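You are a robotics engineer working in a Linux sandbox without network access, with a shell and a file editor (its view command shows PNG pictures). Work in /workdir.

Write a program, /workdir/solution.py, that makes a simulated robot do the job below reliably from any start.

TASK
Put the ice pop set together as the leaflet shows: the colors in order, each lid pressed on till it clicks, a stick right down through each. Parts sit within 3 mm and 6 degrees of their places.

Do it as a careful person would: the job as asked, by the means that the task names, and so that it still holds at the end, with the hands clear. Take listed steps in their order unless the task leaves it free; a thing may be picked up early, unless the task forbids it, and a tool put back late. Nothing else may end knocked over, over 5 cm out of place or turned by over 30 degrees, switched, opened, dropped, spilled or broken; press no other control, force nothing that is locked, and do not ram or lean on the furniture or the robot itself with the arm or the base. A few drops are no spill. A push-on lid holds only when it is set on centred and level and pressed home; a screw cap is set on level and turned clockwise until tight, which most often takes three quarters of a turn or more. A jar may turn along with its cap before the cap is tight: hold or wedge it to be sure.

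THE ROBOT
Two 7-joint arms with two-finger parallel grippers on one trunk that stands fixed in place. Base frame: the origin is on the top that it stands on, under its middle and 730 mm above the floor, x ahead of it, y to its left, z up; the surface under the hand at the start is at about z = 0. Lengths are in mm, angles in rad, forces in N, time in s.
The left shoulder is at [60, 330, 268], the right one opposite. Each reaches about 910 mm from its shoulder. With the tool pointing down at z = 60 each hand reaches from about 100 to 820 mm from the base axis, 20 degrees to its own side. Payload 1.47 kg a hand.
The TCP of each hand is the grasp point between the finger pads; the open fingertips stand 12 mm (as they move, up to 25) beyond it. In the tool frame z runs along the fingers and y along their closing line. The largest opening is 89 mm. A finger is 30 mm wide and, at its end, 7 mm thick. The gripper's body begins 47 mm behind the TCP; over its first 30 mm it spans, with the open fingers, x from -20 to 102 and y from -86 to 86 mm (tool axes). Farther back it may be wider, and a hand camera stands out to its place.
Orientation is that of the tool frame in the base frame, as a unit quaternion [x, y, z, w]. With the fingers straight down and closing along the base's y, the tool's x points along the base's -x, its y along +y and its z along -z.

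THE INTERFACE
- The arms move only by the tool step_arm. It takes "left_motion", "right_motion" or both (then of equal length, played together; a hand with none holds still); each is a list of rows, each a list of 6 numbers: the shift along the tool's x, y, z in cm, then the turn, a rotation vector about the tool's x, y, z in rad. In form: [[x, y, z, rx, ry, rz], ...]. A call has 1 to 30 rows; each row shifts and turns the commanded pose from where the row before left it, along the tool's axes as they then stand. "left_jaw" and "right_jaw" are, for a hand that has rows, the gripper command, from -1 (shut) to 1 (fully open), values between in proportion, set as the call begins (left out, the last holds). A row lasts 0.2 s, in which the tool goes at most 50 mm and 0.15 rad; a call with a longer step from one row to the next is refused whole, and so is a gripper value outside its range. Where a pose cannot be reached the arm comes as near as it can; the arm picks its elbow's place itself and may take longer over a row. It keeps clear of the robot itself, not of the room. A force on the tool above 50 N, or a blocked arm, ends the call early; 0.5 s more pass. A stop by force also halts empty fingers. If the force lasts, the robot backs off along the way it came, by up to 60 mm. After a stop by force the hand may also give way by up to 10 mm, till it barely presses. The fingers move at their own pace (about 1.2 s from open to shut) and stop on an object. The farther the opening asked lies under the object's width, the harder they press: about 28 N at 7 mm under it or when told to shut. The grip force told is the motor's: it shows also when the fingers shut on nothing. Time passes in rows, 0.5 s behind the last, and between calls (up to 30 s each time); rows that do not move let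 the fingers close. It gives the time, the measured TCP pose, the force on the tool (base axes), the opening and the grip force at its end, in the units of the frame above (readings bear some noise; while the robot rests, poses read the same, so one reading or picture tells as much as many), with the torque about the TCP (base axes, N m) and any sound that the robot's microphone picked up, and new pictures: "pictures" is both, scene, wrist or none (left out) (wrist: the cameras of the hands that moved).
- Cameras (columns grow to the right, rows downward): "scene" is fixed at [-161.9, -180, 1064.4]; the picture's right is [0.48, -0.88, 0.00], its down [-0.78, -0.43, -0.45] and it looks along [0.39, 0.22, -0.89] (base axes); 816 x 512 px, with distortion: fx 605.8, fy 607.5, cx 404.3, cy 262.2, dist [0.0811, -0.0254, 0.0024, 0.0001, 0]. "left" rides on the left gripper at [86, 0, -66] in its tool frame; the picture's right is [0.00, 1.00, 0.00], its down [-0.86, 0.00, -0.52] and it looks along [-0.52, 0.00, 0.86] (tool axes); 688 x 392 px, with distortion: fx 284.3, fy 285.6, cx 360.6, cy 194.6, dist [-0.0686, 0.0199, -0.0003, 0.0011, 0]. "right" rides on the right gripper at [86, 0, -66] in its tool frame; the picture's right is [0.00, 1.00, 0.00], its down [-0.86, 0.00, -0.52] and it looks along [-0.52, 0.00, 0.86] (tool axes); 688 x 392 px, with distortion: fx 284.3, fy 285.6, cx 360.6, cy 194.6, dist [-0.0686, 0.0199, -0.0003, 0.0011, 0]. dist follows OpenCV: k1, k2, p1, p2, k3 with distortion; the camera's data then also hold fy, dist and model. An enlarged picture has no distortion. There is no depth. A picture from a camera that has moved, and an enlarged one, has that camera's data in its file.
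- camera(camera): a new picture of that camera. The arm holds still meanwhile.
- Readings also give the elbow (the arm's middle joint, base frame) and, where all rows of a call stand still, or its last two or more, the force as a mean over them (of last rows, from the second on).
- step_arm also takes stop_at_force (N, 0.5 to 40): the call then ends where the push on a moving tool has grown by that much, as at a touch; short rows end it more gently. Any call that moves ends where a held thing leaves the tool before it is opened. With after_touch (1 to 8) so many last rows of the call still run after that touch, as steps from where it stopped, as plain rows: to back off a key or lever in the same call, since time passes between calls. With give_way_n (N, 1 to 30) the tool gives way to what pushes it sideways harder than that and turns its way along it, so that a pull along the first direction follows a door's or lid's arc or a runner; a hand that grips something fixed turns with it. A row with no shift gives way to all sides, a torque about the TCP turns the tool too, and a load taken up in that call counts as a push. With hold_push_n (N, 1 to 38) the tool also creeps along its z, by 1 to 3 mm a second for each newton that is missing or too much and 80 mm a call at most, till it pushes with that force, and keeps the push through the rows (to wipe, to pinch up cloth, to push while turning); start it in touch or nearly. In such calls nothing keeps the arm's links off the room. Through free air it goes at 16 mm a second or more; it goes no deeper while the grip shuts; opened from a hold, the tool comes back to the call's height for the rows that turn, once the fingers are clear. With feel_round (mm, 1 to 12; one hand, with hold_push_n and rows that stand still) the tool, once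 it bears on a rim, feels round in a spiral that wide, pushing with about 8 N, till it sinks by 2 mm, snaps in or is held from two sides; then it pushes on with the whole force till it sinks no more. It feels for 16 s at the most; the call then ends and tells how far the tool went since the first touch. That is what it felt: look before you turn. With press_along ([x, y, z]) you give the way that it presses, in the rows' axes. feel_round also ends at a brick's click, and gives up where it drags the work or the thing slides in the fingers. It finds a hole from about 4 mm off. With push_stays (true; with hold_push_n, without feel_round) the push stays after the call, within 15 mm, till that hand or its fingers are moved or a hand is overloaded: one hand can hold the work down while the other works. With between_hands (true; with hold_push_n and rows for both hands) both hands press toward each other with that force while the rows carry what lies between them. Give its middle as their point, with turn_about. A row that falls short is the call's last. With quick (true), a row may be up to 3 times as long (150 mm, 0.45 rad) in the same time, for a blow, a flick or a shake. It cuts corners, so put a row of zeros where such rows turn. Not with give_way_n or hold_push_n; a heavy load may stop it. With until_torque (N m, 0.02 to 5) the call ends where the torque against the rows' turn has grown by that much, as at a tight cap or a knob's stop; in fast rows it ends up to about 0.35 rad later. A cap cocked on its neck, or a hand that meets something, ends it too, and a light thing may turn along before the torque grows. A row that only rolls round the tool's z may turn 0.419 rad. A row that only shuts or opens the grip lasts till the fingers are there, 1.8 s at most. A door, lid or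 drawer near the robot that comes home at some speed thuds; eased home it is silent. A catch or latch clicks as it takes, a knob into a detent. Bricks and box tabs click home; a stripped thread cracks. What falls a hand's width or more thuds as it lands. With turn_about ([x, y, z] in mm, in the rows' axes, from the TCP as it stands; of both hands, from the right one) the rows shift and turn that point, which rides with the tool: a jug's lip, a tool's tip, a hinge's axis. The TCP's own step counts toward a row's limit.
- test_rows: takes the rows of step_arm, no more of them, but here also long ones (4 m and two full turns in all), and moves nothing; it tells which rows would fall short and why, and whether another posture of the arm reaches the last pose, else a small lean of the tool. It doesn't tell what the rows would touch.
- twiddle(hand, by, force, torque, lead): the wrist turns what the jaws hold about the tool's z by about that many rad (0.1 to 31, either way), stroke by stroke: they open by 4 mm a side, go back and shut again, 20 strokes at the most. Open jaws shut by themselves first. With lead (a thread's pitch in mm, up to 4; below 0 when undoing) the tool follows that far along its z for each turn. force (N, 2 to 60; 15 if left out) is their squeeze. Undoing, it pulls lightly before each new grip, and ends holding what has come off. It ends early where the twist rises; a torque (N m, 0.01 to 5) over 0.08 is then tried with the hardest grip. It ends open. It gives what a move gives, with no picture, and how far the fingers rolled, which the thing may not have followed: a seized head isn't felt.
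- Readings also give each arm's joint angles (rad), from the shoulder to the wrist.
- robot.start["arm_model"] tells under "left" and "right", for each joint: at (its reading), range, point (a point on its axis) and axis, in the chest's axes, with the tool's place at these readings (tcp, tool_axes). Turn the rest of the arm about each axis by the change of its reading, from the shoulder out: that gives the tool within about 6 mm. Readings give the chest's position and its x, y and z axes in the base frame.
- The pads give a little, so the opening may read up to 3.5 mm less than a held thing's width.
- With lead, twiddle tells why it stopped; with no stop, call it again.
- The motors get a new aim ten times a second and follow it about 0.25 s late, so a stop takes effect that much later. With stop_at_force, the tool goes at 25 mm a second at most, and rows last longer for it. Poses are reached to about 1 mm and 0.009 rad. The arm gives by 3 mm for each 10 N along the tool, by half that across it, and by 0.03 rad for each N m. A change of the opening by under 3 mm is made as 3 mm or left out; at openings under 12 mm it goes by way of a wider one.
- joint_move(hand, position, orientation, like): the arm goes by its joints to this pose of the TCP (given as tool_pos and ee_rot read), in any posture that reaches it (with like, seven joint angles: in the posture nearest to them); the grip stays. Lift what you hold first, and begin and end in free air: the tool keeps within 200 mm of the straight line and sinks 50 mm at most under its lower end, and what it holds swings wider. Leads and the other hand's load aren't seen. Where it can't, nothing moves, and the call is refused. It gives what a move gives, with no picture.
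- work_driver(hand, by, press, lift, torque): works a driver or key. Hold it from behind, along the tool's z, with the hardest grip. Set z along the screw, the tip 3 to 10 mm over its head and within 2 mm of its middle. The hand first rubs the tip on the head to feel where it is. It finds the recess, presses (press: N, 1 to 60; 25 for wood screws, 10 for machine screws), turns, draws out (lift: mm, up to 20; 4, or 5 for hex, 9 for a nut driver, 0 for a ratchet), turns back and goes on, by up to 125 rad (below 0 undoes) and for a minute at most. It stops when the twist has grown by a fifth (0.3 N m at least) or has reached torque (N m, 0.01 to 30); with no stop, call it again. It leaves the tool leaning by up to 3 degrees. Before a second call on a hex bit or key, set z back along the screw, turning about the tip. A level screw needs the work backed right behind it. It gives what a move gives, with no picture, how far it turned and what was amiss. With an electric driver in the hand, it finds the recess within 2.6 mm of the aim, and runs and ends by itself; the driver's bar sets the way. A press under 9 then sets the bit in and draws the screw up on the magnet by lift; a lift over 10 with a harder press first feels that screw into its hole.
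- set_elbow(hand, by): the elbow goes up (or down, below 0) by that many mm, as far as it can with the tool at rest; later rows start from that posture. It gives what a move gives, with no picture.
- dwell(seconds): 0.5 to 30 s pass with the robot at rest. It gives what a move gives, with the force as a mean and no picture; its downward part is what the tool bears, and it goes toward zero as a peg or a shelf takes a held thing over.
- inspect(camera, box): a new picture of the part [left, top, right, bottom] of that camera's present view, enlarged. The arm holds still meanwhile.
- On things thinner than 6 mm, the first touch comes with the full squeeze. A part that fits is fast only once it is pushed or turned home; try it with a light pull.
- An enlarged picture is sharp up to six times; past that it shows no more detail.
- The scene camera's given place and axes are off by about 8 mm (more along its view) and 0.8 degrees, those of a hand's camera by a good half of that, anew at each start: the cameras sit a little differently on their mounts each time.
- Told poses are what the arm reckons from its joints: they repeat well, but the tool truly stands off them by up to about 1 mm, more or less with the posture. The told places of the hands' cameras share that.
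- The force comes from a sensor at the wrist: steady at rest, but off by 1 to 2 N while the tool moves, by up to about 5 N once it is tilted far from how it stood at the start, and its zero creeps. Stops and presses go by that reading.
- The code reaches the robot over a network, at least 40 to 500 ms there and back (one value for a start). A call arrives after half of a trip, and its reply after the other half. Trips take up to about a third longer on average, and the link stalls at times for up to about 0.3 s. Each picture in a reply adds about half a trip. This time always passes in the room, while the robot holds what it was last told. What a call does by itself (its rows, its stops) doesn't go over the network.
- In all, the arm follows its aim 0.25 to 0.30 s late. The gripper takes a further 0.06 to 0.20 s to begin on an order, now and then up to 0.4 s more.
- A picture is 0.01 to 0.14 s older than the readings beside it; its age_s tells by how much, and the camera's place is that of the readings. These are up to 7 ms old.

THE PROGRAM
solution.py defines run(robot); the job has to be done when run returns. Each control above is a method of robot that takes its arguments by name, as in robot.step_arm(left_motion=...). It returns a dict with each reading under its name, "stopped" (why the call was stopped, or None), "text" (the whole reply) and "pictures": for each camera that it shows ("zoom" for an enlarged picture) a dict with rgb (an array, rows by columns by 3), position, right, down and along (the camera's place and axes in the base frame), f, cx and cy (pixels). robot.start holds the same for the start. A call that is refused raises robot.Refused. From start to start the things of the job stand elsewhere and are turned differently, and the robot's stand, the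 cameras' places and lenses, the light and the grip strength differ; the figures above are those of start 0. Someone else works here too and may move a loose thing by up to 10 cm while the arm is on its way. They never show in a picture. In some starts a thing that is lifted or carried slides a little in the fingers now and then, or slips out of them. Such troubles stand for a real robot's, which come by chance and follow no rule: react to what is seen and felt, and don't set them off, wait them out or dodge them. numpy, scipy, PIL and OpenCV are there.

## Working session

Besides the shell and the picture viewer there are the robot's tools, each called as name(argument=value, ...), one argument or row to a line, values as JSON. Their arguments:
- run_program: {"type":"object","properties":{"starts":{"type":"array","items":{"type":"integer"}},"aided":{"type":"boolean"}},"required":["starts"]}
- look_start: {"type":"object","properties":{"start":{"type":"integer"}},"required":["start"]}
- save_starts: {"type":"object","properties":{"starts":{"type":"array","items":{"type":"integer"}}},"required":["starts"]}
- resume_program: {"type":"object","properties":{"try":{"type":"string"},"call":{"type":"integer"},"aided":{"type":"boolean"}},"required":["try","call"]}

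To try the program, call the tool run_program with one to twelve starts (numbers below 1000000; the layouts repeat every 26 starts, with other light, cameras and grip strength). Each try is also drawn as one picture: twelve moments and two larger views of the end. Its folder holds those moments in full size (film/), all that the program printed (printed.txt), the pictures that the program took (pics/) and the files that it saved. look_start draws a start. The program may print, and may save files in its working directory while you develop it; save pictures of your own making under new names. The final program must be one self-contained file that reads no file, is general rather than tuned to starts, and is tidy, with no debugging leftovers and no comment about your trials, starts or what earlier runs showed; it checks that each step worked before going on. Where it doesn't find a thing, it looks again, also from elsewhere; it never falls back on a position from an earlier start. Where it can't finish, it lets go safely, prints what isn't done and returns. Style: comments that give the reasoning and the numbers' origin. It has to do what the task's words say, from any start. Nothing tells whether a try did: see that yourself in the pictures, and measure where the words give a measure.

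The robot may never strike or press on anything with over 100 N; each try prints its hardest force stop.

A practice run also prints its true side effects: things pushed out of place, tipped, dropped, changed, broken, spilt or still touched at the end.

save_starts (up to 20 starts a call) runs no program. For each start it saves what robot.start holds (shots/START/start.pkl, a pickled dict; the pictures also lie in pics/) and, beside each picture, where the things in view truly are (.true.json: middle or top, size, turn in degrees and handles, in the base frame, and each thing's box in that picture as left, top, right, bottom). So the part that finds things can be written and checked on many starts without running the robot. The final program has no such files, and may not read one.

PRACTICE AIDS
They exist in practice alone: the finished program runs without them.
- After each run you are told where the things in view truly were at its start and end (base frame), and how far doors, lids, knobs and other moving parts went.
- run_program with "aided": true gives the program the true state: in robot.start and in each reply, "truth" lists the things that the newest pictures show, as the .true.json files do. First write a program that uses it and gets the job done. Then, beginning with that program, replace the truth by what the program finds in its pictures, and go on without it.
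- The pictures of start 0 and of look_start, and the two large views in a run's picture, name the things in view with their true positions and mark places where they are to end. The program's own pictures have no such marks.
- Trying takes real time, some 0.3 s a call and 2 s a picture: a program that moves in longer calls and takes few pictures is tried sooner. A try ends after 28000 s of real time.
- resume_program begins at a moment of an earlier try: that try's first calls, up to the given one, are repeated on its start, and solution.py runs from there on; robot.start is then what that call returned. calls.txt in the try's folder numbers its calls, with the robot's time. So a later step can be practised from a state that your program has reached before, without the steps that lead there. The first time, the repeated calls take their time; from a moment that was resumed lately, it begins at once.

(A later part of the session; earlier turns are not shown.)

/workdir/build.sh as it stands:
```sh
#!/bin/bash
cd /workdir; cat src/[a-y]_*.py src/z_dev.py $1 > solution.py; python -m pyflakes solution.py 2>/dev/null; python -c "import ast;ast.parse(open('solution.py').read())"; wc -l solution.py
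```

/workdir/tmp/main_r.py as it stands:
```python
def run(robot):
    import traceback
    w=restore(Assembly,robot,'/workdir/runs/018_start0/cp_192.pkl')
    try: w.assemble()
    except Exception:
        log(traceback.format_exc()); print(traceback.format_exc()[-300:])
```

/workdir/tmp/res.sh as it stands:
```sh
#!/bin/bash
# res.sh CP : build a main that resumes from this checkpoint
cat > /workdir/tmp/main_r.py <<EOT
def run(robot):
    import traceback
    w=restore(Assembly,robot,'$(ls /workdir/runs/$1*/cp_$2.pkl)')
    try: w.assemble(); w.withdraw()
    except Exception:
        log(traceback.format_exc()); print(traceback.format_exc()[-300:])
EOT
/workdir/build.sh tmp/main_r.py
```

```bash
cd /workdir && cat src/i_handling.py
```

```text
# ---------------------------------------------------------------------------------------------
# Handling: measuring a part and its seat, picking it up and setting it in
# ---------------------------------------------------------------------------------------------

GOOD_FIT = 0.4          # share of a part's edge found in the picture; wrong places stay under 0.3
TOUCH = 5.0             # N; the force sensor errs by up to 3 N while the tool moves
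SIDEWAYS_GIVE = 0.15    # mm/N, the arm's give across the tool
# A stick that meets the rim of its hole, 1 mm wider than itself, is tried again at these offsets.
# They reach farthest along the hand's heading, where the camera judges worst.
PROBES = sorted(((1.5 * (x + y % 2 / 2), 1.3 * y, 0) for x in range(-4, 5) for y in range(-2, 3)),
                key=lambda offset: np.hypot(offset[0] / 2.2, offset[1]))[:19]


def landmarks(thing, near):
    """Points on the thing's edges; on a large thing only those close to that point."""
    loops = [loop for _, loop in thing.shape.marks] + [thing.shape.corners]
    points = carry(thing.pose, np.vstack(loops))
    if thing.shape.radius > 100:
        points = points[np.linalg.norm((points - near)[:, :2], axis=1) < 70]
    return points[::1 + len(points) // 60]


def top_of(thing):
    return carry(thing.pose, thing.shape.corners)[:, 2].max()


def lowest_point(tool, gap):
    return carry(tool, finger_shape(gap).corners)[:, 2].min()


class Handler(Planner):
    """Moves one part at a time."""

    # Measuring ---------------------------------------------------------------------------------

    def visible(self, arm, pose, thing, points):
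        """The share of these points of the thing that the camera sees with the tool at that pose."""
        view = arm.view.with_gap(arm.gap).from_tool(pose)
        others = self.known(thing, arm.load) + self.fixed
        held = [arm.load.at(pose @ arm.load.grip)] if arm.load else []
        seen = view.sees(points, Solids(others + held), 6)
        # A stick has no outline against another.
        alike = Solids([other for other in self.sticks if other in others and thing.shape is STICK])
        return (seen & ~alike.hide(points, 2 * points - view.eye, margin=5)).mean()

    def observe(self, arm, pose, thing, points):
        """Measures a resting thing from that pose, or from as near it as shows these points. The
        tool keeps its direction, so that the arm errs there much as it does at the pose."""
        heading = frame(yaw=yaw_of(pose) + 180)[:3, :3]
        shifts = np.array(list(itertools.product((-100, -50, 0, 35, 70, 110), (0, -70, 70), (0, 50, 110))), float)
        poses = np.array([shifted(pose, heading @ shift) for shift in shifts])
        joints, reached = self.reach(arm, poses)
        load = load_balls(arm.load.shape, arm.load.grip) if arm.load else ()
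        clear = self.room(arm, arm.gap, load=load).clearance(joints)
        merits = np.full(len(poses), -np.inf)
        for k in np.flatnonzero(reached & (clear > 4)):
            merits[k] = (min(self.visible(arm, poses[k], thing, points), 0.85)
                         - np.linalg.norm(shifts[k]) / 700 - max(14 - clear[k], 0) / 40)
        trouble = Blocked(f"the {arm.hand} hand cannot get a view of the {thing.name}")
        for _ in range(3):
            best = merits.argmax()
            if not np.isfinite(merits[best]):
                break
            note("vantage", thing.name, shifts[best], merits[best], clear[best])
            merits[np.linalg.norm(shifts - shifts[best], axis=1) < 60] = -np.inf
            try:
                self.go(arm, poses[best])
            except Blocked:
                continue
            if self.measure_resting(arm, thing, points):
                return
            trouble = Missing(thing)
        raise trouble

    def measure(self, arm, thing, points, spreads, about):
        """Fits the thing to an enlarged picture of these points; None if it is not there. One
        picture leaves some motions open, so a wider spread counts only if it fits clearly better."""
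        view = self.zoom(arm, points, 12)
        others = Solids(self.known(thing) + self.links(arm))
        best, needed = None, GOOD_FIT
        for spread in spreads if view else ():
            if needed < 1:
                keep_case(view, thing, self.known(thing), spread, about)
                pose, share = fit([view], thing, others, spread, about)
                note("measure", thing.name, "share", share, "pose", pose, "change", inverse(about) @ pose @ inverse(thing.pose) @ about)
                keep(view, thing.at(pose), self.known(thing))
                if share > needed:
                    best, needed = pose, share + 0.18
        return best

    def measure_resting(self, arm, thing, points):
        """Measures a thing that rests on the table or in the rack, so that its height is known.
        Tells whether it is there."""
        standing = lean_of(thing.pose) < 10
        turn = 1.0 if thing.shape.radius > 100 else 2.5 * (bool(thing.shape.period) or not standing)
        lean = 1.5 * (thing.shape is STICK and standing)        # sticks stand loosely in their holes
        about = frame(points[points[:, 2] > np.median(points[:, 2]) - 1].mean(0), yaw_of(thing.pose))
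        pose = self.measure(arm, thing, points, [(4, 4, 0.3, lean, lean, turn)], about)
        # The plate's holes repeat, so a close look cannot tell how far it has been moved.
        if pose is None or (thing is self.plate and distance(pose, thing.pose) > 8):
            return False
        thing.pose = shifted(pose, (thing.pose[2, 3] - pose[2, 3]) * UP)
        return True

    def measure_load(self, arm, grip):
        """Finds how the part lies in the hand. The pads centre it and square it up between them,
        but it can slide and swing along them."""
        self.check_load(arm, grip)
        part = arm.load
        about = arm.pose
        about[:3, 3] = carry(part.pose, grip.pinch)
        turn = 0.7 * bool(part.shape.period)
        swing = {PLATE: 0.6, STICK: 1.5}.get(part.shape, 1.0)
        pose = self.measure(arm, part, carry(part.pose, part.shape.corners),
                            [(0.8, 0.5, 0.5, 0.4, swing, turn), (3, 0.5, 3, 0.4, 5 * swing, turn),
                             (6, 0.5, 6, 0.4, 12 * swing, turn)], about)
        if pose is None:
            raise Trouble(f"the {part.name} does not lie in the hand as it should")
        part.pose, part.grip = pose, inverse(arm.pose) @ pose

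    def check_load(self, arm, grip):
        if not grip.fits(arm.gap):
            raise Trouble(f"the {arm.hand} hand has no proper hold of the {arm.load.name}")

    # Moving near things ------------------------------------------------------------------------

    def align(self, arm, pose):
        """Goes to the pose, and takes up what the arm falls short of it."""
        if not self.glide(arm, pose, stride=20.0, pause=2):
            raise Blocked(f"the {arm.hand} arm was stopped: {self.readings['stopped']}")
        if distance(arm.pose, pose) > 3 or angle_between(arm.pose, pose) > 2:
            raise Blocked(f"the {arm.hand} hand did not get to {np.round(pose[:3, 3])}")
        if np.linalg.norm(arm.pose[:2, 3] - pose[:2, 3]) > 0.7:
            self.glide(arm, pose, pause=2)

    def lower(self, arm, pose):
        """Straight down to the pose, or until it touches something; tells by how much it is short
        of the pose. A true touch stops the hand twice at the same height."""
        height = np.inf
        while height - arm.pose[2, 3] > 1:
            height = arm.pose[2, 3]
            if self.glide(arm, pose, stride=5.0, stop_at_force=TOUCH):
                break
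        return arm.pose[2, 3] - pose[2, 3]

    def raise_hand(self, arm, by):
        self.glide(arm, shifted(arm.pose, by * UP), stride=15.0, pause=2)

    def press(self, arm, force):
        """Presses straight down until a click or that force, and eases off; tells whether it
        clicked. The arm gives sideways under a load, which would drag the rack along, so the push
        grows in small steps, each of which takes that back."""
        def step(down):
            aim = shifted(line, (arm.pose[2, 3] - down - line[2, 3]) * UP)
            self.glide(arm, shifted(aim, SIDEWAYS_GIVE * (arm.force - zero) * (1, 1, 0)), pause=2)
            return (arm.force - zero)[2]

        line, zero = arm.pose, arm.force * (1, 1, 0)
        push, clicked = 0.0, False
        for _ in range(30):
            if clicked or push > force:
                break
            push = step(1.5)
            clicked = any(sound in self.readings["text"] for sound in ("snap", "click"))
        for _ in range(20):
            if push < 3:
                break
            push = step(-2.0)
        return clicked

    # Moving a part -----------------------------------------------------------------------------

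    def grasp(self, part, plan, top):
        """Comes down on the part from above that height and shuts the jaws on it."""
        arm, grip, part.pose = plan.arm, plan.grip, plan.start
        hold = inverse(part.pose) @ plan.pick
        tips = lowest_point(plan.pick, grip.width)
        over = top + 6 - tips
        hover = max(over + 30, CRUISE + 10 - tips)
        self.set_jaws(arm, grip.width + SPARE)
        self.observe(arm, shifted(plan.pick, hover * UP), part, landmarks(part, part.middle))
        target = part.pose @ hold
        self.travel(arm, shifted(target, hover * UP))
        if not self.can_glide(arm, target, shifted(target, CRUISE * UP)):
            raise Blocked(f"the {arm.hand} hand cannot get down to the {part.name}")
        self.align(arm, shifted(target, over * UP))
        # The last look comes from just above it: it may have been moved meanwhile.
        points = landmarks(part, part.middle)
        if self.visible(arm, arm.pose, part, points) > 0.4:
            if not self.measure_resting(arm, part, points):
                raise Missing(part)
            target = part.pose @ hold
            if distance(arm.pose, shifted(target, over * UP)) > 2:
                self.align(arm, shifted(target, over * UP))
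        # A lying stick is so thin that the fingertips have to feel for what it lies on.
        feel = 2.0 * (part.shape is STICK and grip.lean > 0)
        short = self.lower(arm, shifted(target, -feel * UP))
        if short > 2 + feel:
            raise Blocked(f"the fingers met something on their way down to the {part.name}")
        if feel and self.readings["stopped"]:
            self.raise_hand(arm, 0.8)
        self.glide(arm, gap=0, pause=2)
        if not grip.fits(arm.gap):
            self.glide(arm, gap=grip.width + SPARE, pause=2)
            raise Blocked(f"the fingers did not shut on the {part.name} as they should")
        part.grip = inverse(arm.pose) @ part.pose
        # Shutting has pushed it to the middle between the pads.
        part.grip[1, 3] -= carry(part.grip, grip.pinch)[1]

    def pick(self, part, plan):
        self.grasp(part, plan, top_of(part))
        plan.arm.load, part.former = part, part.pose
        self.raise_hand(plan.arm, CRUISE)
        part.base = None
        self.measure_load(plan.arm, plan.grip)

    def seated_tool(self, arm, seat):
        """The tool's pose with its load in the seat, turned as little as its symmetry allows."""
        part = arm.load
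        turn = yaw_of(inverse(seat.release) @ part.pose)
        if part.shape.period:
            turn -= wrapped(turn, part.shape.period)
        return seat.release @ frame(yaw=turn) @ inverse(part.grip)

    def insert(self, part, plan):
        """Measures the supports with the hand that brings the part, and sets the part in."""
        arm, seat = plan.arm, plan.seat
        for support in seat.supports:
            self.observe(arm, shifted(plan.place, seat.rise * UP), support, landmarks(support, seat.pose[:3, 3]))
        if not seat.supports:
            self.go(arm, shifted(plan.place, seat.rise * UP))
        target = self.seated_tool(arm, seat)
        self.travel(arm, shifted(target, seat.rise * UP))
        if not self.can_glide(arm, target):
            raise Blocked(f"the {arm.hand} hand cannot take the {part.name} down")
        self.align(arm, shifted(target, (seat.depth + 18) * UP))
        self.measure_load(arm, plan.grip)
        target = self.seated_tool(arm, seat)
        heading = frame(yaw=yaw_of(target))
        for offset in PROBES[:len(PROBES) if part.shape is STICK and seat.supports else 1]:
            aim = shifted(target, carry(heading, offset))
            if (below := aim[2, 3] + seat.depth - arm.pose[2, 3]) > 3:
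                self.raise_hand(arm, below + 5)
            self.align(arm, shifted(aim, (seat.depth + 5) * UP))
            short = self.lower(arm, shifted(aim, -8 * UP)) - 8
            note("touch", part.name, "off", arm.pose[:3, 3] - target[:3, 3])
            self.check_load(arm, plan.grip)
            if abs(short) < 4:      # on a rim or a peg it stops at least 7 mm short
                break
        else:
            raise Misfit(f"the {part.name} does not go into its place")
        if part.shape is LID and seat.supports and not self.press(arm, 35):
            raise Misfit(f"the {part.name} did not click")

    def place(self, part, plan):
        arm, seat = plan.arm, plan.seat
        for tries_left in (2, 1, 0):
            try:
                self.insert(part, plan)
                break
            except (Misfit, Missing) as trouble:
                if not (tries_left and arm.load):
                    raise
                note("TROUBLE in place", trouble)
                self.raise_load(arm, seat.pose[2, 3] + seat.rise)
                if isinstance(trouble, Missing):
                    self.find_again(trouble.thing)
                    plan = plan._replace(place=self.approach_seat(arm, plan.grip, part, seat)[1])
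                    if plan.place is None or not (trouble.thing.seated or trouble.thing is self.tray):
                        raise Blocked(f"the {arm.hand} hand no longer reaches the place of the {part.name}")
        self.let_go(arm, plan.grip.width + 10)
        part.pose = frame((*part.pose[:2, 3], seat.pose[2, 3]), yaw_of(part.pose), lean_of(seat.pose))
        if seat.supports:
            part.seated, part.base = True, self.tray
        points = landmarks(part, part.middle)
        if not (self.visible(arm, arm.pose, part, points) > 0.4 and self.measure_resting(arm, part, points)):
            self.observe(arm, arm.pose, part, points)
        note("placed", part.name, "off seat", inverse(seat.pose) @ part.pose, "in tray", inverse(self.tray.pose) @ part.pose)
        if seat.supports and distance(part.pose, seat.pose) > 8:
            part.pose = seat.pose
            raise Missing(part)

    def raise_load(self, arm, level):
        """Straight up, until the load's lowest point is at that level."""
        self.raise_hand(arm, max(level - carry(arm.load.pose, arm.load.shape.corners)[:, 2].min(), 0))

    def let_go(self, arm, gap, top=0.0):
        """Opens the jaws, and goes straight up until the fingers are clear of what they held."""
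        top = top_of(arm.load) if arm.load else top
        arm.load = None
        self.glide(arm, gap=gap, pause=2)
        self.raise_hand(arm, max(max(top + 35, CRUISE + 10) - lowest_point(arm.pose, gap), 0))

    def put_aside(self, arm):
        """Sets the load down on a free spot, by feel, however it lies in the hand."""
        part = arm.load
        self.raise_load(arm, RACK_TOP)
        height = arm.pose[2, 3] - carry(part.pose, part.shape.corners)[:, 2].min()
        room = self.room(arm, arm.gap + 20, floor=0.0)
        for spot in self.free_spots(part, lean_of(part.pose)):
            # The hand keeps its tilt, and turns the part as the spot has it.
            tool = frame(spot.pose[:3, 3], yaw_of(spot.pose) - yaw_of(part.pose)) @ shifted(arm.pose, -part.pose[:3, 3])
            tool[2, 3] = height
            joints, reached = self.reach(arm, [tool, shifted(tool, CRUISE * UP)])
            if reached.all() and room.clearance(joints, True).min() > 2:
                try:
                    self.go(arm, shifted(tool, CRUISE * UP))
                except Blocked:
                    continue
                self.lower(arm, shifted(tool, -min(lowest_point(tool, arm.gap) - 2, 25) * UP))
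                self.let_go(arm, arm.gap + 20)
                return
        raise Trouble(f"there is no place to set the {part.name} down")
```

```bash
cd /workdir && cat src/k_job.py src/z_dev.py; cat tmp/off.py tmp/sm.py tmp/t_id.py tmp/ed.py
```

```text
# ---------------------------------------------------------------------------------------------
# The job
# ---------------------------------------------------------------------------------------------

LID_ON_MOLD = 71.0      # the height of a clicked lid's edge on its mold
MOLD_FLOOR = 4.0
MOVES = 12              # the most that one part is given, with relays and mishaps
# The plate's play on the pegs and a mold's in the plate add up to nearly 4 mm. Of the 3 mm allowed,
# the stick's play in the lid takes 0.5 and the measure's doubt as much again.
CENTRED = 1.7


class Assembly(Handler):
    """Works through the leaflet."""

    def steps(self):
        """The leaflet's steps, each as a list of (part, seat)."""
        yield [(stand, Seat([self.tray], frame((x, 0, TRAY_FLOOR)), SOCKET_TOP - TRAY_FLOOR))
               for stand, x in zip(self.stands, (-SOCKET_X, SOCKET_X))]
        yield [(self.plate, Seat(self.stands, frame(STAND_TOP * UP), PEG_TOP - STAND_TOP))]
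        if self.plate.pose[:3, 0] @ self.tray.pose[:3, 0] < 0:
            self.plate.pose = self.plate.pose @ frame(yaw=180)
        yield [(mold, Seat([self.plate], frame((PITCH * (k - 2), 0, PLATE_TOP - COLLAR_UNDERSIDE)), COLLAR_UNDERSIDE))
               for k, mold in enumerate(self.molds)]
        yield [(lid, Seat([mold], frame(LID_ON_MOLD * UP), MOLD_TOP - LID_ON_MOLD))
               for lid, mold in zip(self.lids, self.molds)]
        yield [(stick, Seat([lid], frame((MOLD_FLOOR - LID_ON_MOLD) * UP), LID_TOP + LID_ON_MOLD - MOLD_FLOOR))
               for stick, lid in zip(self.sticks, self.lids)]

    def still_to_do(self):
        """What is left of the first step that is not done."""
        left = ([(part, seat) for part, seat in step if not part.seated] for step in self.steps())
        return next(filter(None, left), [])

    def next_move(self, to_do):
        """(part, plan). Ways that have failed are tried again only if there is no other."""
        while True:
            for part, seat in to_do:
                if plan := self.route(part, seat):
                    return part, plan
            if not self.failed:
                return self.make_room([part for part, _ in to_do])
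            self.failed.clear()

    def move(self, part, plan):
        """One move of a part. After a mishap the hand is emptied and the things are found again,
        so that the next move starts from what is truly there."""
        note("PLAN", part.name, plan.arm.hand, "tilt", plan.grip.tilt, "width", plan.grip.width, "cost", plan.cost, "relay" * (not plan.seat.supports), plan.pick, plan.place)
        arm, tool = plan.arm, plan.pick
        try:
            self.pick(part, plan)
            tool = plan.place
            self.place(part, plan)
        except Trouble as trouble:
            note("TROUBLE", trouble)
            if not isinstance(trouble, Missing):
                self.failed.append((arm, tool))
            try:
                if arm.load:
                    self.put_aside(arm)
            except Dropped as slip:
                trouble = slip
            self.let_go(arm, arm.gap + 10 * isinstance(trouble, Dropped))
            if isinstance(trouble, Dropped) and np.linalg.norm((part.pose - part.former)[:3, 3]) < 40:
                part.pose = part.former     # it has hardly left its place; the next look tells
            elif isinstance(trouble, Missing):
                self.find_again(trouble.thing)
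        checkpoint(self, part.name)

    def assemble(self):
        self.floor = CRUISE - 15
        self.stands.sort(key=lambda stand: carry(inverse(self.tray.pose), stand.middle)[0])
        moves = collections.Counter()
        while to_do := self.still_to_do():
            part, plan = self.next_move(to_do)
            moves[part] += 1
            if moves[part] > MOVES:
                raise Trouble(f"the {part.name} would not go into its place")
            self.move(part, plan)
        self.centre_molds()

    def measure_set(self):
        """The way from each lid to its place over the tray. Lids and tray are measured in the same
        pictures, one picture at a time, so that the arm's errors cancel."""
        places = np.array([(PITCH * (k - 2), 0) for k in range(len(self.lids))])
        for arm in sorted(self.arms, key=lambda arm: arm.parked):
            sums, weights = np.zeros(places.shape), np.zeros(len(places))
            for view in self.circle(arm, self.tray):
                (tray, trust), *lids = [
                    fit([view], thing, Solids(self.known(thing)), (3, 3, 0, 0, 0, bool(thing.shape.period)))
                    for thing in (self.tray, *self.lids)]
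                weight = smoothstep(np.minimum([share for _, share in lids], trust), GOOD_FIT, 0.8)
                sums += weight[:, None] * [(inverse(tray) @ pose)[:2, 3] for pose, _ in lids]
                weights += weight
            if weights.min() > 1:
                note("SEEN", arm.hand, *(sums / weights[:, None] - places), weights)
                return (places - sums / weights[:, None]) @ self.tray.pose[:3, :2].T
        raise Trouble("the finished set could not be measured")

    def centre_molds(self):
        """Pressing lids and feeding sticks in shifts the molds within their play. Each that is too
        far off is taken by its lid's chimney, with the stick between the fingers, and moved back."""
        for rounds_left in range(4, -1, -1):
            off = [(k, way) for k, way in enumerate(self.measure_set()) if np.linalg.norm(way) > CENTRED]
            if not off:
                return
            for k, way in off if rounds_left else ():
                try:
                    self.nudge(self.lids[k], way, [self.molds[k], self.sticks[k]])
                except Trouble as trouble:
                    note("TROUBLE in nudge", trouble)
            checkpoint(self, "nudge")
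        raise Trouble("off their middles: " + ", ".join(
            f"the {self.molds[k].name} by {np.linalg.norm(way):.1f} mm" for k, way in off))

    def nudge(self, lid, way, attached):
        grip = GRIPS[LID][0]
        options = [(*self.approach(arm, grip, lid, lid.pose, CRUISE, attached), arm) for arm in self.arms]
        cost, tool, arm = min(options, key=lambda option: option[0] + 10 * option[2].parked)
        if not np.isfinite(cost):
            raise Blocked(f"no hand can get at the {lid.name}")
        try:
            self.grasp(lid, Plan(cost, arm, grip, lid.pose, tool), RACK_TOP)
            lid.pose = shifted(lid.pose, way)
            goal = lid.pose @ inverse(lid.grip)
            for _ in range(4):
                if np.linalg.norm((goal - arm.pose)[:2, 3]) > 0.4:
                    self.glide(arm, goal, pause=2)
            note("NUDGE", lid.name, arm.hand, way, "left", (goal - arm.pose)[:3, 3], "force", arm.force)
        except Blocked:
            self.failed.append((arm, tool))
            raise
        finally:
            self.let_go(arm, grip.width + SPARE, RACK_TOP)

    def withdraw(self):
        """Empties the hands and takes them away from the set."""
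        for arm in sorted(self.arms, key=lambda arm: not arm.load):
            with contextlib.suppress(Trouble, self.robot.Refused):
                if arm.load:
                    self.put_aside(arm)
                self.park(arm)


# DEV
import pickle, time, builtins
LOG=open('log.txt','w')
def log(*a): builtins.print(*a,file=LOG,flush=True)
def note(*args):
    out=[]
    for a in args:
        if isinstance(a,np.ndarray) and a.shape==(4,4):
            out.append(str(np.round(np.r_[a[:3,3],Rotation.from_matrix(a[:3,:3]).as_euler('ZYX',degrees=True)],1).tolist()))
        elif isinstance(a,(np.ndarray,tuple)): out.append(str(np.round(np.array(a,float),2).tolist()))
        elif isinstance(a,(float,np.floating)): out.append('%.2f'%a)
        else: out.append(str(a))
    log(*out)
class Spy:
    def __init__(s,robot):
        s.r=robot; s.start=robot.start; s.Refused=robot.Refused; s.n=0
    def __getattr__(s,name):
        def f(**k):
            try: r=getattr(s.r,name)(**k)
            except s.r.Refused as e:
                s.n+=1; log('   #%d REFUSED'%s.n,name,{a:np.round(b,2).tolist() if isinstance(b,list) else b for a,b in k.items() if 'motion' not in a},e); raise
            s.n+=1
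            if name=='test_rows': return r
            extra=[l[:120] for l in r['text'].split('\n') if l and not l.startswith('stopped') and not l.startswith(('left_','right_','chest','time_s','truth')) and 'joints allow' not in l]
            h=k.get('hand') or k.get('camera') or ('left' if 'left_motion' in k else 'right')
            if name in('step_arm','joint_move'):
                log('   #%d t=%.1f %s %s'%(s.n,r['time_s'],name[:5],h[0]),r[h+'_tool_pos'],'F',r[h+'_contact_force'],'gap',r[h+'_finger_gap'],'q',np.round(r[h+'_joint angles'],2).tolist(),{a:b for a,b in k.items() if a not in('hand','position','orientation','like') and 'motion' not in a} or '',(r['stopped'] or '')[:75],extra or '')
            elif name in('camera','inspect'): log('   #%d'%s.n,name,h,k.get('box',''))
            return r
        return f
import os
KEPT=[0]
def keep(view,thing,others):
    KEPT[0]+=1; os.makedirs('fits',exist_ok=True)
    im=np.clip(view.rgb*view.gray,0,255).astype(np.uint8)[:,:,::-1].copy(); raw=im.copy()
    e=Edges(view,thing,Solids(others+view.robot))
    if len(e.points):
        e.match(thing.pose,3); m=e.misses(thing.pose); p=view.project(carry(thing.pose,e.points))
        for q,w,mm in zip(p,e.weight,m):
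            cv2.circle(im,tuple(np.rint(q*16).astype(int)),14,(0,255,0) if w>.5 and abs(mm)<0.8+0.2*view.scale_at(thing.middle) else ((0,255,255) if w>.5 else (255,0,255)),-1,cv2.LINE_AA,4)
    cv2.putText(im,'%d %s'%(KEPT[0],thing.name),(5,20),0,.7,(255,255,255),2)
    cv2.imwrite('fits/%03d.jpg'%KEPT[0],im); log('      fit picture',KEPT[0])
def keep_case(view,thing,others,spread,about):
    os.makedirs('cases',exist_ok=True)
    pickle.dump(dict(n=KEPT[0]+1,f=view.focal[0],told=view.told,mount=view.arm.mount,gap=view.arm.gap,gray=view.gray,thing=(thing.name,thing.pose),others=[(t.name,t.pose) for t in others],spread=spread,about=about,held=thing is view.arm.load),open('cases/%03d.pkl'%(KEPT[0]+1),'wb'))
def state_of(w):
    return dict(things=[(t.name,t.pose,t.seated) for t in w.things],more=[(t.base and w.things.index(t.base),t.former) for t in w.things],stands=[w.things.index(s) for s in w.stands],mounts=[a.mount for a in w.arms],sides=w.sides,start=w.dev_start,n=w.robot.n,readings={k:v for k,v in w.readings.items() if k!='pictures'})
def checkpoint(w,name):
    pickle.dump(state_of(w),open('cp_%03d.pkl'%w.robot.n,'wb')); log('CHECKPOINT',w.robot.n,name,'t',w.readings['time_s'],'cpu %.0f'%time.process_time())
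def restore(cls,robot,path):
    S=pickle.load(open(path,'rb')); spy=Spy(robot); spy.start=dict(S['start']); spy.start.update(robot.start); spy.start.update(S['readings']); spy.n=S['n']
    w=cls(spy); w.dev_start=S['start']; w.sides=S['sides']
    for t,(n,p,s) in zip(w.things,S['things']): t.pose,t.seated=p,s
    for t in w.things:
        if t.seated: t.base=w.tray
    for t,(b,f) in zip(w.things,S.get('more',[])): t.base,t.former=b and w.things[b],f
    w.floor=85
    w.stands=[w.things[k] for k in S['stands']]
    for a,m in zip(w.arms,S['mounts']): a.mount=m
    for a in w.arms: w.look(a)
    return w
def truth_in_tray(robot):
    T=[]
    for c in ('scene','left','right'):
        r=robot.camera(camera=c)['truth']; T+=r if isinstance(r,list) else r['things']
    T={(t['name'],tuple(t['centre'])):t for t in T}
    tray=[t for t in T.values() if t['name']=='drip tray'][0]; F=inverse(frame(tray['centre'],tray['yaw']))
    out=[]
    for (n,c),t in sorted(T.items()):
        p=carry(F,c); pitch=138 if 'stand' in n else 50
        if abs(p[1])<20 and n!='drip tray' and 'stick' not in n: out.append('%s(%.1f %.1f)'%(n[:3]+n[-3],p[0]-pitch*round(p[0]/pitch),p[1]))
    log('TRUTH tray',tray['centre'],tray['yaw'],*out)
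# offline workplace from a checkpoint
exec(open('/workdir/tmp/dev.py').read())
def offline(path,cls=None):
    S=pickle.load(open(path,'rb'))
    class R:
        class Refused(Exception): pass
        start=dict(S['start'])
    R.start.update(S['readings'])
    w=(cls or Assembly)(R); w.sides=S['sides']
    for t,(n,p,s) in zip(w.things,S['things']): t.pose,t.seated=p,s
    for t,(b,f) in zip(w.things,S.get('more',[])): t.base,t.former=b and w.things[b],f
    w.stands=[w.things[k] for k in S['stands']]; w.floor=85
    d=os.path.dirname(path)
    for a,m in zip(w.arms,S['mounts']):
        a.mount=m; a.view=View(loadpic(sorted(glob.glob(d+'/pics/*_%s.png'%a.hand))[-1]),m,10)
    return w
def P(p): return np.round(np.r_[p[:3,3],Rotation.from_matrix(p[:3,:3]).as_euler('ZYX',degrees=True)]).astype(int).tolist()
# compact summary of runs: sm.py RUNPREFIX
import sys,glob,re
for d in sorted(sum((glob.glob('/workdir/runs/%s*'%a) for a in sys.argv[1:]),[])):
    L=open(d+'/log.txt').read().split('\n'); out=[]; cur=None; n=0; low=[]
    for l in L:
        m=re.match(r'   #(\d+)',l)
        if m: n=int(m.group(1))
        if l.startswith('PLAN'):
            m=re.match(r'PLAN (.*) (left|right) tilt (\S+) width (\S+) cost (\S+) (relay)?',l); nm=m.group(1).split(); nm=nm[0][0]+nm[1][0].upper() if len(nm)>1 else nm[0][2]
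            out.append(' %s%s%s%s'%(nm,'<' if m.group(2)=='left' else '>',m.group(3) if m.group(3)!='0' else '','~' if m.group(6) else ''))
        elif l.startswith('TROUBLE'): out.append(' [#%d %s]'%(n,l[8:].replace('the ','').replace('in place ','').replace('does not go into its place','misfit').replace('is not where it was','missing').replace('slipped out of hand','DROP')[:70]))
        elif 'REFUSED' in l: out.append('!')
        elif l.startswith('test_rows') and 'every row' not in l: out.append('?')
        elif l.startswith('measure'):
            m=re.match(r'measure (.*) share (\S+)',l)
            if 0.25<float(m.group(2))<0.55: low.append('#%d %s %s'%(n,m.group(1),m.group(2)))
        elif l.startswith('calibrate'): out.append(' cal:'+' '.join(l.split(' [')[0].split()[-3:]))
        elif l.startswith('identify'):
            m=re.match(r'identify (.*) (\S+) (\S+) \[',l)
            if float(m.group(2))<0.5: low.append('id %s %s/%s'%m.groups())
        elif l.startswith('CHECKPOINT') and 'survey' in l: out.append(' survey#%d'%n)
        elif l.startswith(('SEEN','NUDGE')): out.append('\n  '+l)
        elif re.match(r'[<\w>.]*(Error|Trouble|Missing|Blocked|Dropped|Misfit|Refused)',l): out.append('\n  END #%d %s'%(n,l[:150]))
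    cp=[l for l in L if l.startswith('CHECKPOINT')]
    print(d.split('/')[-1]+':',''.join(out)); 
    if low: print('  low:','; '.join(low[:14]))
    if cp: print('  ',' '.join(cp[-1].split()[-4:]))
exec(open('tmp/dev.py').read()+open('src/z_dev.py').read().replace("open('log.txt','w')","sys.stdout"))
def rebuild(run):
    S=pickle.load(open(run+'/survey.pkl','rb'))
    class R: start=S['start']
    w=Survey(R); views=[]
    for a,m in zip(w.arms,S['mounts']): a.mount=m
    fs=sorted(f for f in glob.glob(run+'/pics/*.png') if f.endswith(('left.png','right.png')) and '/000_' not in f)
    for f,(n,h,rd) in zip(fs,S['keep']):
        w.readings.update(rd); arm=w.arms[h=='right']
        views.append(View(loadpic(f),arm.mount,arm.gap,robot=w.links(arm),arm=arm))
    return w,views,S
def draw_all(w,views,out='/workdir/tmp/a.png',cols=2,mask=True):
    ims=[]
    for v in views:
        im=np.clip(v.rgb*v.gray,0,255).astype(np.uint8)[:,:,::-1].copy()
        for th in v.robot+w.known():
            cs=cv2.findContours(v.silhouette(th),cv2.RETR_EXTERNAL,cv2.CHAIN_APPROX_SIMPLE)[0]; cv2.drawContours(im,cs,-1,(255,100,0) if th.name=='robot' else (0,255,0),1)
        if mask: im[v.likeness('white')>.5,2]=255
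        ims.append(im[::-1,::-1])
    sheet(ims,cols,out)
if __name__=='__main__':
  for run in sys.argv[1:]:
    w,views,S=rebuild(run); t=time.time()
    w.sides=find_table(views); print(run,[(round(np.degrees(np.arctan2(n[1],n[0]))),round(p),bool(s)) for n,p,s in w.sides])
    w.identify(views,w.things); print(time.time()-t)
    draw_all(w,views[:10],mask=False)
def sub(f,a,b):
    f='/workdir/src/'+[x for x in __import__('os').listdir('/workdir/src') if x.startswith(f)][0]
    s=open(f).read(); assert s.count(a)==1,(f,a,s.count(a)); open(f,'w').write(s.replace(a,b))
```

```bash
cd /workdir && cat tmp/dev.py | head -60; ls runs/027_start4 | head -40; ls runs/027_start5 | tail -20; for r in 027_start3 027_start6; do python tmp/t_id.py runs/$r 2>&1 | cut -c1-110 | head -30; grep '^identify' runs/$r/log.txt | tail -16 | cut -c1-110; done
```

```text
import json,glob,pickle,time,sys,os
exec(''.join(open(f).read() for f in sorted(glob.glob('/workdir/src/[a-y]_*.py'))))
np.set_printoptions(precision=2,suppress=True,linewidth=170)
def keep(*a): pass
def loadpic(f):
    d=json.load(open(f[:-4]+'.json')); d['rgb']=cv2.imread(f)[:,:,::-1].copy(); return d
def overlay(view,things,others=None,rgb=None,scale=1):
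    im=np.clip(view.rgb*view.gray,0,255).astype(np.uint8)[:,:,::-1].copy() if rgb is None else rgb[:,:,::-1].copy()
    im=cv2.resize(im,None,fx=scale,fy=scale,interpolation=cv2.INTER_CUBIC)
    for t in things:
        e=Edges(view,t,others or Solids([]))
        if not len(e.points): continue
        e.match(t.pose,3); m=e.misses(t.pose); p=view.project(carry(t.pose,e.points))
        for q,w,mm in zip(p,e.weight,m):
            cv2.circle(im,tuple(np.rint(((q+.5)*scale-.5)*16).astype(int)),12,(0,255,0) if w>.5 and abs(mm)<1 else ((0,255,255) if w>.5 else (255,0,255)),-1,cv2.LINE_AA,4)
    return im[::-1,::-1]
def sheet(ims,cols,out='/workdir/tmp/a.png'):
    H=max(i.shape[0] for i in ims); W=max(i.shape[1] for i in ims)
    ims=[np.pad(i,((0,H-i.shape[0]),(0,W-i.shape[1]),(0,0))) for i in ims]
    while len(ims)%cols: ims.append(ims[0]*0)
    cv2.imwrite(out,np.vstack([np.hstack(ims[i:i+cols]) for i in range(0,len(ims),cols)]))
def p6(p): return np.r_[p[:3,3],Rotation.from_matrix(p[:3,:3]).as_euler('ZYX',degrees=True)]
def s6(p): return np.r_[p[:3,3],Rotation.from_matrix(p[:3,:3]).as_rotvec(degrees=True)]
def note(*a): pass
def mkthing(n,p):
    sh={'leaflet':(BOARD,'white'),'tray':(TRAY,'teal'),'stick block':(BLOCK,'brown'),'rack plate':(PLATE,'white'),'stand':(STAND,'white'),'stick':(STICK,'wood')}.get(n) or ({'mold':MOLD,'lid':LID}[n.split()[1]],n.split()[0])
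    return Thing(n,*sh,pose=p)
_J={}
def load_case(run,n):
    c=pickle.load(open(f'/workdir/runs/{run}/cases/{n:03d}.pkl','rb'))
    if run not in _J: _J[run]={f:json.load(open(f)) for f in glob.glob(f'/workdir/runs/{run}/pics/*zoom.json')}
    f=min(_J[run],key=lambda f:np.linalg.norm(np.array(_J[run][f]['position'])-c['told'][:3,3])+1e-4*abs(_J[run][f]['f']-c.get('f',0)))
    v=View(loadpic(f[:-5]+'.png'),c['mount'],c['gap'],c['gray'])
    return v,mkthing(*c['thing']),[mkthing(*o) for o in c['others']],c
calls.txt
cases
cp_064.pkl
cp_094.pkl
cp_122.pkl
cp_158.pkl
cp_189.pkl
cp_221.pkl
cp_248.pkl
cp_280.pkl
cp_311.pkl
cp_340.pkl
cp_369.pkl
cp_421.pkl
cp_450.pkl
cp_490.pkl
cp_530.pkl
cp_577.pkl
cp_618.pkl
cp_649.pkl
cp_679.pkl
cp_705.pkl
cp_739.pkl
film
film.png
fits
log.txt
pics
printed.txt
solution.py
survey.pkl
cp_366.pkl
cp_414.pkl
cp_445.pkl
cp_486.pkl
cp_515.pkl
cp_561.pkl
cp_604.pkl
cp_633.pkl
cp_660.pkl
cp_686.pkl
cp_714.pkl
cp_740.pkl
film
film.png
fits
log.txt
pics
printed.txt
solution.py
survey.pkl
runs/027_start3 [(45, 596, True), (135, 329, True), (-135, 228, True), (-45, 908, True)]
identify leaflet 0.74 0.63 [484.5, 19.8, 0.1, 42.0, 30.0, -0.0]
identify tray 0.82 0.54 [306.9, -137.0, 0.0, -45.7, -0.0, 0.0]
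identify stick block 0.73 0.44 [604.0, -244.8, 0.0, -29.7, -0.0, -0.0]
identify rack plate 0.76 0.85 [359.6, -41.9, 0.0, 135.7, 0.0, -0.0]
identify red mold 0.82 0.64 [106.4, 199.2, 0.0, -0.0, -0.0, 0.0]
identify orange mold 0.73 0.40 [182.5, -178.4, 0.0, -0.0, -0.0, 0.0]
identify yellow mold 0.82 0.63 [221.5, 149.7, 0.0, -0.0, 0.0, 0.0]
identify green mold 0.73 0.48 [65.5, -177.8, -0.0, 0.0, 0.0, 0.0]
identify purple mold 0.75 0.63 [141.8, 62.8, 0.0, -0.0, 0.0, -0.0]
identify red lid 0.86 0.69 [406.9, -329.7, 0.0, 0.0, -0.0, 0.0]
identify orange lid 0.81 0.83 [397.2, -526.7, 0.0, -0.0, -0.0, 0.0]
identify yellow lid 0.87 0.70 [459.4, -390.6, 0.0, -0.0, 0.0, 0.0]
identify green lid 0.72 0.64 [244.2, -249.7, 0.0, -0.0, -0.0, -0.0]
identify purple lid 0.87 0.72 [564.4, -412.4, 0.0, -0.0, -0.0, 0.0]
identify stand 0.86 0.66 [308.7, 112.2, 0.0, 59.5, 0.0, -0.0]
identify stand 0.43 0.64 [-115.2, 162.8, 0.0, 52.7, 0.0, 0.0]
24.324771642684937
identify leaflet 0.74 0.62 [484.5, 19.7, 0.0, 42.0, 30.0, -0.0]
identify tray 0.80 0.53 [306.7, -136.9, 0.0, -45.7, -0.0, 0.0]
identify stick block 0.72 0.44 [604.0, -244.9, 0.0, 150.3, 0.0, 0.0]
identify rack plate 0.76 0.84 [359.5, -41.9, 0.0, 135.7, 0.0, -0.0]
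identify red mold 0.82 0.64 [106.4, 199.2, 0.0, -0.0, -0.0, 0.0]
identify orange mold 0.71 0.40 [182.5, -178.4, 0.0, -0.0, -0.0, 0.0]
identify yellow mold 0.82 0.63 [221.5, 149.7, 0.0, -0.0, 0.0, 0.0]
identify green mold 0.73 0.47 [65.5, -177.8, -0.0, 0.0, 0.0, 0.0]
identify purple mold 0.74 0.64 [141.8, 63.0, 0.0, -0.0, 0.0, -0.0]
identify red lid 0.86 0.70 [406.8, -329.5, 0.0, 0.0, -0.0, 0.0]
identify orange lid 0.81 0.83 [397.2, -526.7, 0.0, -0.0, -0.0, 0.0]
identify yellow lid 0.87 0.69 [459.4, -390.6, 0.0, -0.0, 0.0, 0.0]
identify green lid 0.73 0.64 [244.2, -249.7, 0.0, -0.0, -0.0, -0.0]
identify purple lid 0.87 0.71 [564.4, -412.4, 0.0, -0.0, -0.0, 0.0]
identify stand 0.85 0.68 [308.7, 112.1, 0.0, 59.5, 0.0, -0.0]
identify stand 0.43 0.64 [-115.2, 162.8, 0.0, 52.7, 0.0, 0.0]
runs/027_start6 [(45, 498, True), (135, 331, True), (-135, 329, True), (-45, 907, True)]
identify leaflet 0.71 0.71 [430.8, -11.5, 0.1, 46.0, 30.0, -0.0]
identify tray 0.82 0.69 [242.5, -137.6, 0.0, -50.2, -0.0, -0.0]
identify stick block 0.80 0.56 [570.6, -262.1, 0.0, 152.0, 0.0, -0.0]
identify rack plate 0.78 0.92 [358.2, -59.1, -0.0, 145.9, -0.0, -0.0]
identify red mold 0.82 0.71 [211.0, 105.8, 0.0, -0.0, -0.0, 0.0]
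identify orange mold 0.78 0.64 [222.9, -337.6, -0.0, -0.0, -0.0, -0.0]
identify yellow mold 0.80 0.64 [87.3, 75.5, 0.0, -0.0, 0.0, 0.0]
identify green mold 0.80 0.67 [127.6, -239.8, 0.0, -0.0, 0.0, -0.0]
identify purple mold 0.85 0.65 [89.8, 197.3, 0.0, -0.0, 0.0, 0.0]
identify red lid 0.86 0.74 [469.9, -371.3, -0.0, 0.0, 0.0, 0.0]
identify orange lid 0.82 0.60 [317.6, -541.1, -0.0, -0.0, -0.0, -0.0]
identify yellow lid 0.85 0.66 [400.0, -504.7, -0.0, -0.0, 0.0, 0.0]
identify green lid 0.88 0.80 [416.2, -291.7, 0.0, 0.0, 0.0, 0.0]
identify purple lid 0.85 0.66 [616.1, -443.3, -0.0, 0.0, 0.0, 0.0]
identify stand 0.46 0.56 [53.4, -137.2, 0.0, 162.9, -0.0, -0.0]
identify stand 0.42 0.58 [-120.1, 86.6, 0.0, 8.8, 0.0, -0.0]
28.746688842773438
identify leaflet 0.71 0.71 [430.8, -11.4, 0.0, 46.0, 30.0, -0.0]
identify tray 0.83 0.68 [242.3, -137.8, 0.0, -50.3, -0.0, -0.0]
identify stick block 0.79 0.56 [570.5, -262.1, 0.0, -28.1, 0.0, 0.0]
identify rack plate 0.79 0.90 [358.2, -59.2, -0.0, 145.9, -0.0, -0.0]
identify red mold 0.82 0.70 [211.0, 105.8, 0.0, -0.0, -0.0, 0.0]
identify orange mold 0.74 0.63 [223.1, -338.0, -0.0, -0.0, -0.0, -0.0]
identify yellow mold 0.81 0.66 [87.2, 75.4, 0.0, -0.0, 0.0, 0.0]
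identify green mold 0.79 0.71 [127.5, -239.9, 0.0, -0.0, 0.0, -0.0]
identify purple mold 0.84 0.68 [89.5, 197.5, 0.0, -0.0, 0.0, 0.0]
identify red lid 0.85 0.76 [469.9, -371.4, -0.0, 0.0, 0.0, 0.0]
identify orange lid 0.79 0.62 [317.5, -541.6, -0.0, -0.0, 0.0, -0.0]
identify yellow lid 0.84 0.68 [399.8, -505.3, -0.0, -0.0, -0.0, 0.0]
identify green lid 0.87 0.79 [416.1, -291.9, 0.0, 0.0, 0.0, 0.0]
identify purple lid 0.85 0.66 [616.1, -443.3, -0.0, 0.0, 0.0, 0.0]
identify stand 0.43 0.64 [53.0, -137.4, 0.0, 163.1, -0.0, 0.0]
identify stand 0.42 0.58 [-120.1, 86.6, 0.0, 8.8, 0.0, -0.0]
```

```bash
cd /workdir && cat tmp/seg.sh; W=170 tmp/seg.sh 027_start4 703 740 | head -60; tmp/res.sh 027_start4 705
```

```text
#!/bin/bash
# seg.sh RUN FROM TO : compact log between call numbers
awk -v a=$2 -v b=$3 '/^   #[0-9]+/{n=substr($1,2)+0} n>=a&&n<=b' /workdir/runs/$1/log.txt | grep -v "inspect\|test_rows every\|CHECKPOINT" | sed -E "s/\{.*\}//; s/ q \[[^]]*\]/$Q/; s/stopped in row.*force/STOP/; s/ t=[0-9.]+//; s/-0\.0/0/g; s/\.0([] ,])/\1/g; s/, / /g; s/^ +//; s/ +$//" | awk '/^fit picture/{printf " <%s>",$3;next}{printf "\n%s",$0}' | cut -c1-${W:-150}; echo

#703 step_ r [305.9 154.3 159.2] F [-0.8 0.3 -0.6] gap 16.1
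#704 step_ r [306.1 154 219.1] F [-0.5 0.4 -0.6] gap 16.1
measure stick share 1.00 pose [306.4 154.4 24 68 0 -0.1] change [-0.4 0.3 0 0 0 -0.1] <114>
placed stick off seat [1.2 0 0 29.5 0 -0.1] in tray [-0.6 -1 24 165 0 -0.1]
PLAN stick right tilt 0 width 6 cost 0.19  [532.3 -85.3 139.7 50.5 0 180] [299.5 104 158.7 67.1 0 -180]
#706 step_ r [306.1 154 218.9] F [-0.5 0.3 -0.7] gap 22.1
vantage stick [0 0 0] 0.50 37.53
#707 joint r [532 -84.6 200.6] F [-0.6 0.4 -0.6] gap 22.1
measure stick share 1.00 pose [531.3 -83.4 5 50.5 -0.1 0.1] change [0.6 1.9 0 0 -0.1 0.1] <115>
#710 joint r [531.1 -84 200.1] F [-0.5 0.3 -0.6] gap 22.1
#712 step_ r [531.8 -83.2 170.9] F [-0.8 0.4 -0.4] gap 22.1
measure stick share 0.99 pose [531.3 -83.4 5 50.5 -0.2 0] change [-0.4 0 0 0 -0.1 0] <116>
#714 step_ r [530.4 -84.3 139.2] F [-0.5 0.3 -0.4] gap 22.1
#715 step_ r [530.5 -84.3 139.4] F [-0.6 0.3 -0.3] gap 6
#716 step_ r [530.8 -84.2 240.2] F [-0.5 0.7 -0.6] gap 6
measure stick share 1.00 pose [530.9 -83.7 105.8 50.5 0.1 0.1] change [0 0 0 0 -0.4 0.1] <117>
vantage green lid [0 0 0] 0.85 35.28
#718 joint r [299.8 103.8 284.2] F [-0.2 0.3 -0.7] gap 0  stopped (right hand): the held thing left the tool; the commanded pose is n ['heard: thud']
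TROUBLE in place the stick slipped out of the hand
TROUBLE the stick slipped out of the hand
#719 step_ r [300.3 103.6 284.4] F [-0.4 0.3 -0.7] gap 9.9
#720 step_ r [300.3 103.6 284.4] F [-0.2 0.2 -0.6] gap 9.9
#721 joint l [-248.4 592.4 297.5] F [1.2 -0.4 -0.1] gap 16.1
#722 joint l [-146.7 405.3 540.2] F [0.9 0 -0.2] gap 16.1
#723 joint r [266.4 42.1 344.9] F [-0.4 0.4 -0.4] gap 9.9
#724 joint r [163.2 56.5 375.2] F [-0.5 0.1 -0.4] gap 9.9
#726 camera right
#727 joint r [260.2 16.4 374.9] F [-0.6 0.4 -0.5] gap 9.9
#729 camera right
#730 joint r [419.9 -286.7 430.6] F [-0.3 0.1 -0.4] gap 9.9
#731 joint r [268.7 -547.2 486.5] F [-0.5 0.3 -0.3] gap 9.9
#732 joint r [21.7 -546.1 539.9] F [-0.4 0.3 -0.5] gap 9.9
#733 joint l [-36.2 581.1 446] F [0.9 -0.2 -0.2] gap 16.1
#734 joint l [191.2 586.8 335.5] F [0.8 -0.2 -0.2] gap 16.1
#735 joint l [321.7 407.7 356.9] F [1.5 0 0.2] gap 16.1
#736 joint l [285 199.6 375] F [0.9 0.1 -0.3] gap 16.1
#737 step_ l [285 199.7 375] F [0.9 0.2 0] gap 9.9
#739 camera left
identify stick 0.41 0.27 [404.5 113.7 3 149.8 90 0]
Traceback (most recent call last):
File "solution.py" line 2061 in run
w.assemble()
~~~~~~~~~~^^
File "solution.py" line 1958 in assemble
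self.move(*step)
~~~~~~~~~^^^^^^^
File "solution.py" line 1907 in move
plan = self.route(part seat)
File "solution.py" line 1605 in route
raise Blocked(f"no hand can take the  to its place")
<run_path>.Blocked: no hand can take the stick to its place

2268 solution.py
```

resume_program(
  try="027_start4",
  call=705,
)

```text
start 4: the program ran to its end; ended at 1471 s after 260 calls; force stops 0; side effects: none; picture: runs/028_start4/film.png
truly, at the start (base frame, mm): drip tray middle [307.0, 155.0, 9.0], turned -97.0 degrees; end stand middle [285.0, 488.0, 41.0], turned -124.0 degrees; end stand middle [383.0, 409.0, 41.0], turned -165.0 degrees; rack plate middle [419.0, 161.0, 5.0], turned 90.0 degrees; red pop mold middle [174.0, 251.0, 40.0], turned 16.0 degrees; wooden stick middle [556.0, -58.0, 73.0], turned -129.0 degrees; orange pop mold middle [183.0, 21.0, 40.0], turned -113.0 degrees; wooden stick middle [533.0, -86.0, 73.0], turned -129.0 degrees; yellow pop mold middle [145.0, 537.0, 40.0], turned -63.0 degrees; wooden stick middle [510.0, -114.0, 73.0], turned -129.0 degrees; green pop mold middle [265.0, 552.0, 40.0], turned -90.0 degrees; wooden stick middle [487.0, -142.0, 73.0], turned -129.0 degrees; purple pop mold middle [457.0, 548.0, 40.0], turned 44.0 degrees; wooden stick middle [464.0, -170.0, 73.0], turned -129.0 degrees; red mold lid middle [382.0, -107.0, 12.0], turned -110.0 degrees; yellow mold lid middle [236.0, -138.0, 12.0], turned -125.0 degrees
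truly, at the end (base frame, mm): drip tray middle [306.0, 155.0, 9.0], turned -97.0 degrees; end stand middle [323.0, 291.0, 45.0], turned 83.0 degrees; end stand middle [290.0, 17.0, 45.0], turned 83.0 degrees; rack plate middle [306.0, 154.0, 77.0], turned 83.0 degrees; red pop mold middle [317.0, 253.0, 60.0], turned 67.0 degrees; wooden stick middle [293.0, 56.0, 92.0], turned -142.0 degrees; orange pop mold middle [312.0, 203.0, 60.0], turned -115.0 degrees; wooden stick middle [300.0, 103.0, 91.0], turned -41.0 degrees; yellow pop mold middle [306.0, 155.0, 60.0], turned 127.0 degrees; wooden stick middle [306.0, 154.0, 92.0], turned -113.0 degrees; green pop mold middle [301.0, 104.0, 60.0], turned 173.0 degrees; wooden stick middle [311.0, 202.0, 92.0], turned -112.0 degrees; purple pop mold middle [293.0, 56.0, 60.0], turned -22.0 degrees; wooden stick middle [318.0, 253.0, 91.0], turned 20.0 degrees; red mold lid middle [317.0, 253.0, 103.0], turned -59.0 degrees; orange mold lid middle [312.0, 203.0, 103.0], turned -89.0 degrees
solution.py:1401: UserWarning: Gimbal lock detected. Setting third angle to zero since it is not possible to uniquely determine all angles.
  self.identify(views, [thing for thing in things if thing.pose is None])
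solution.py:1443: UserWarning: Gimbal lock detected. Setting third angle to zero since it is not possible to uniquely determine all angles.
  self.identify(views, [part])
```

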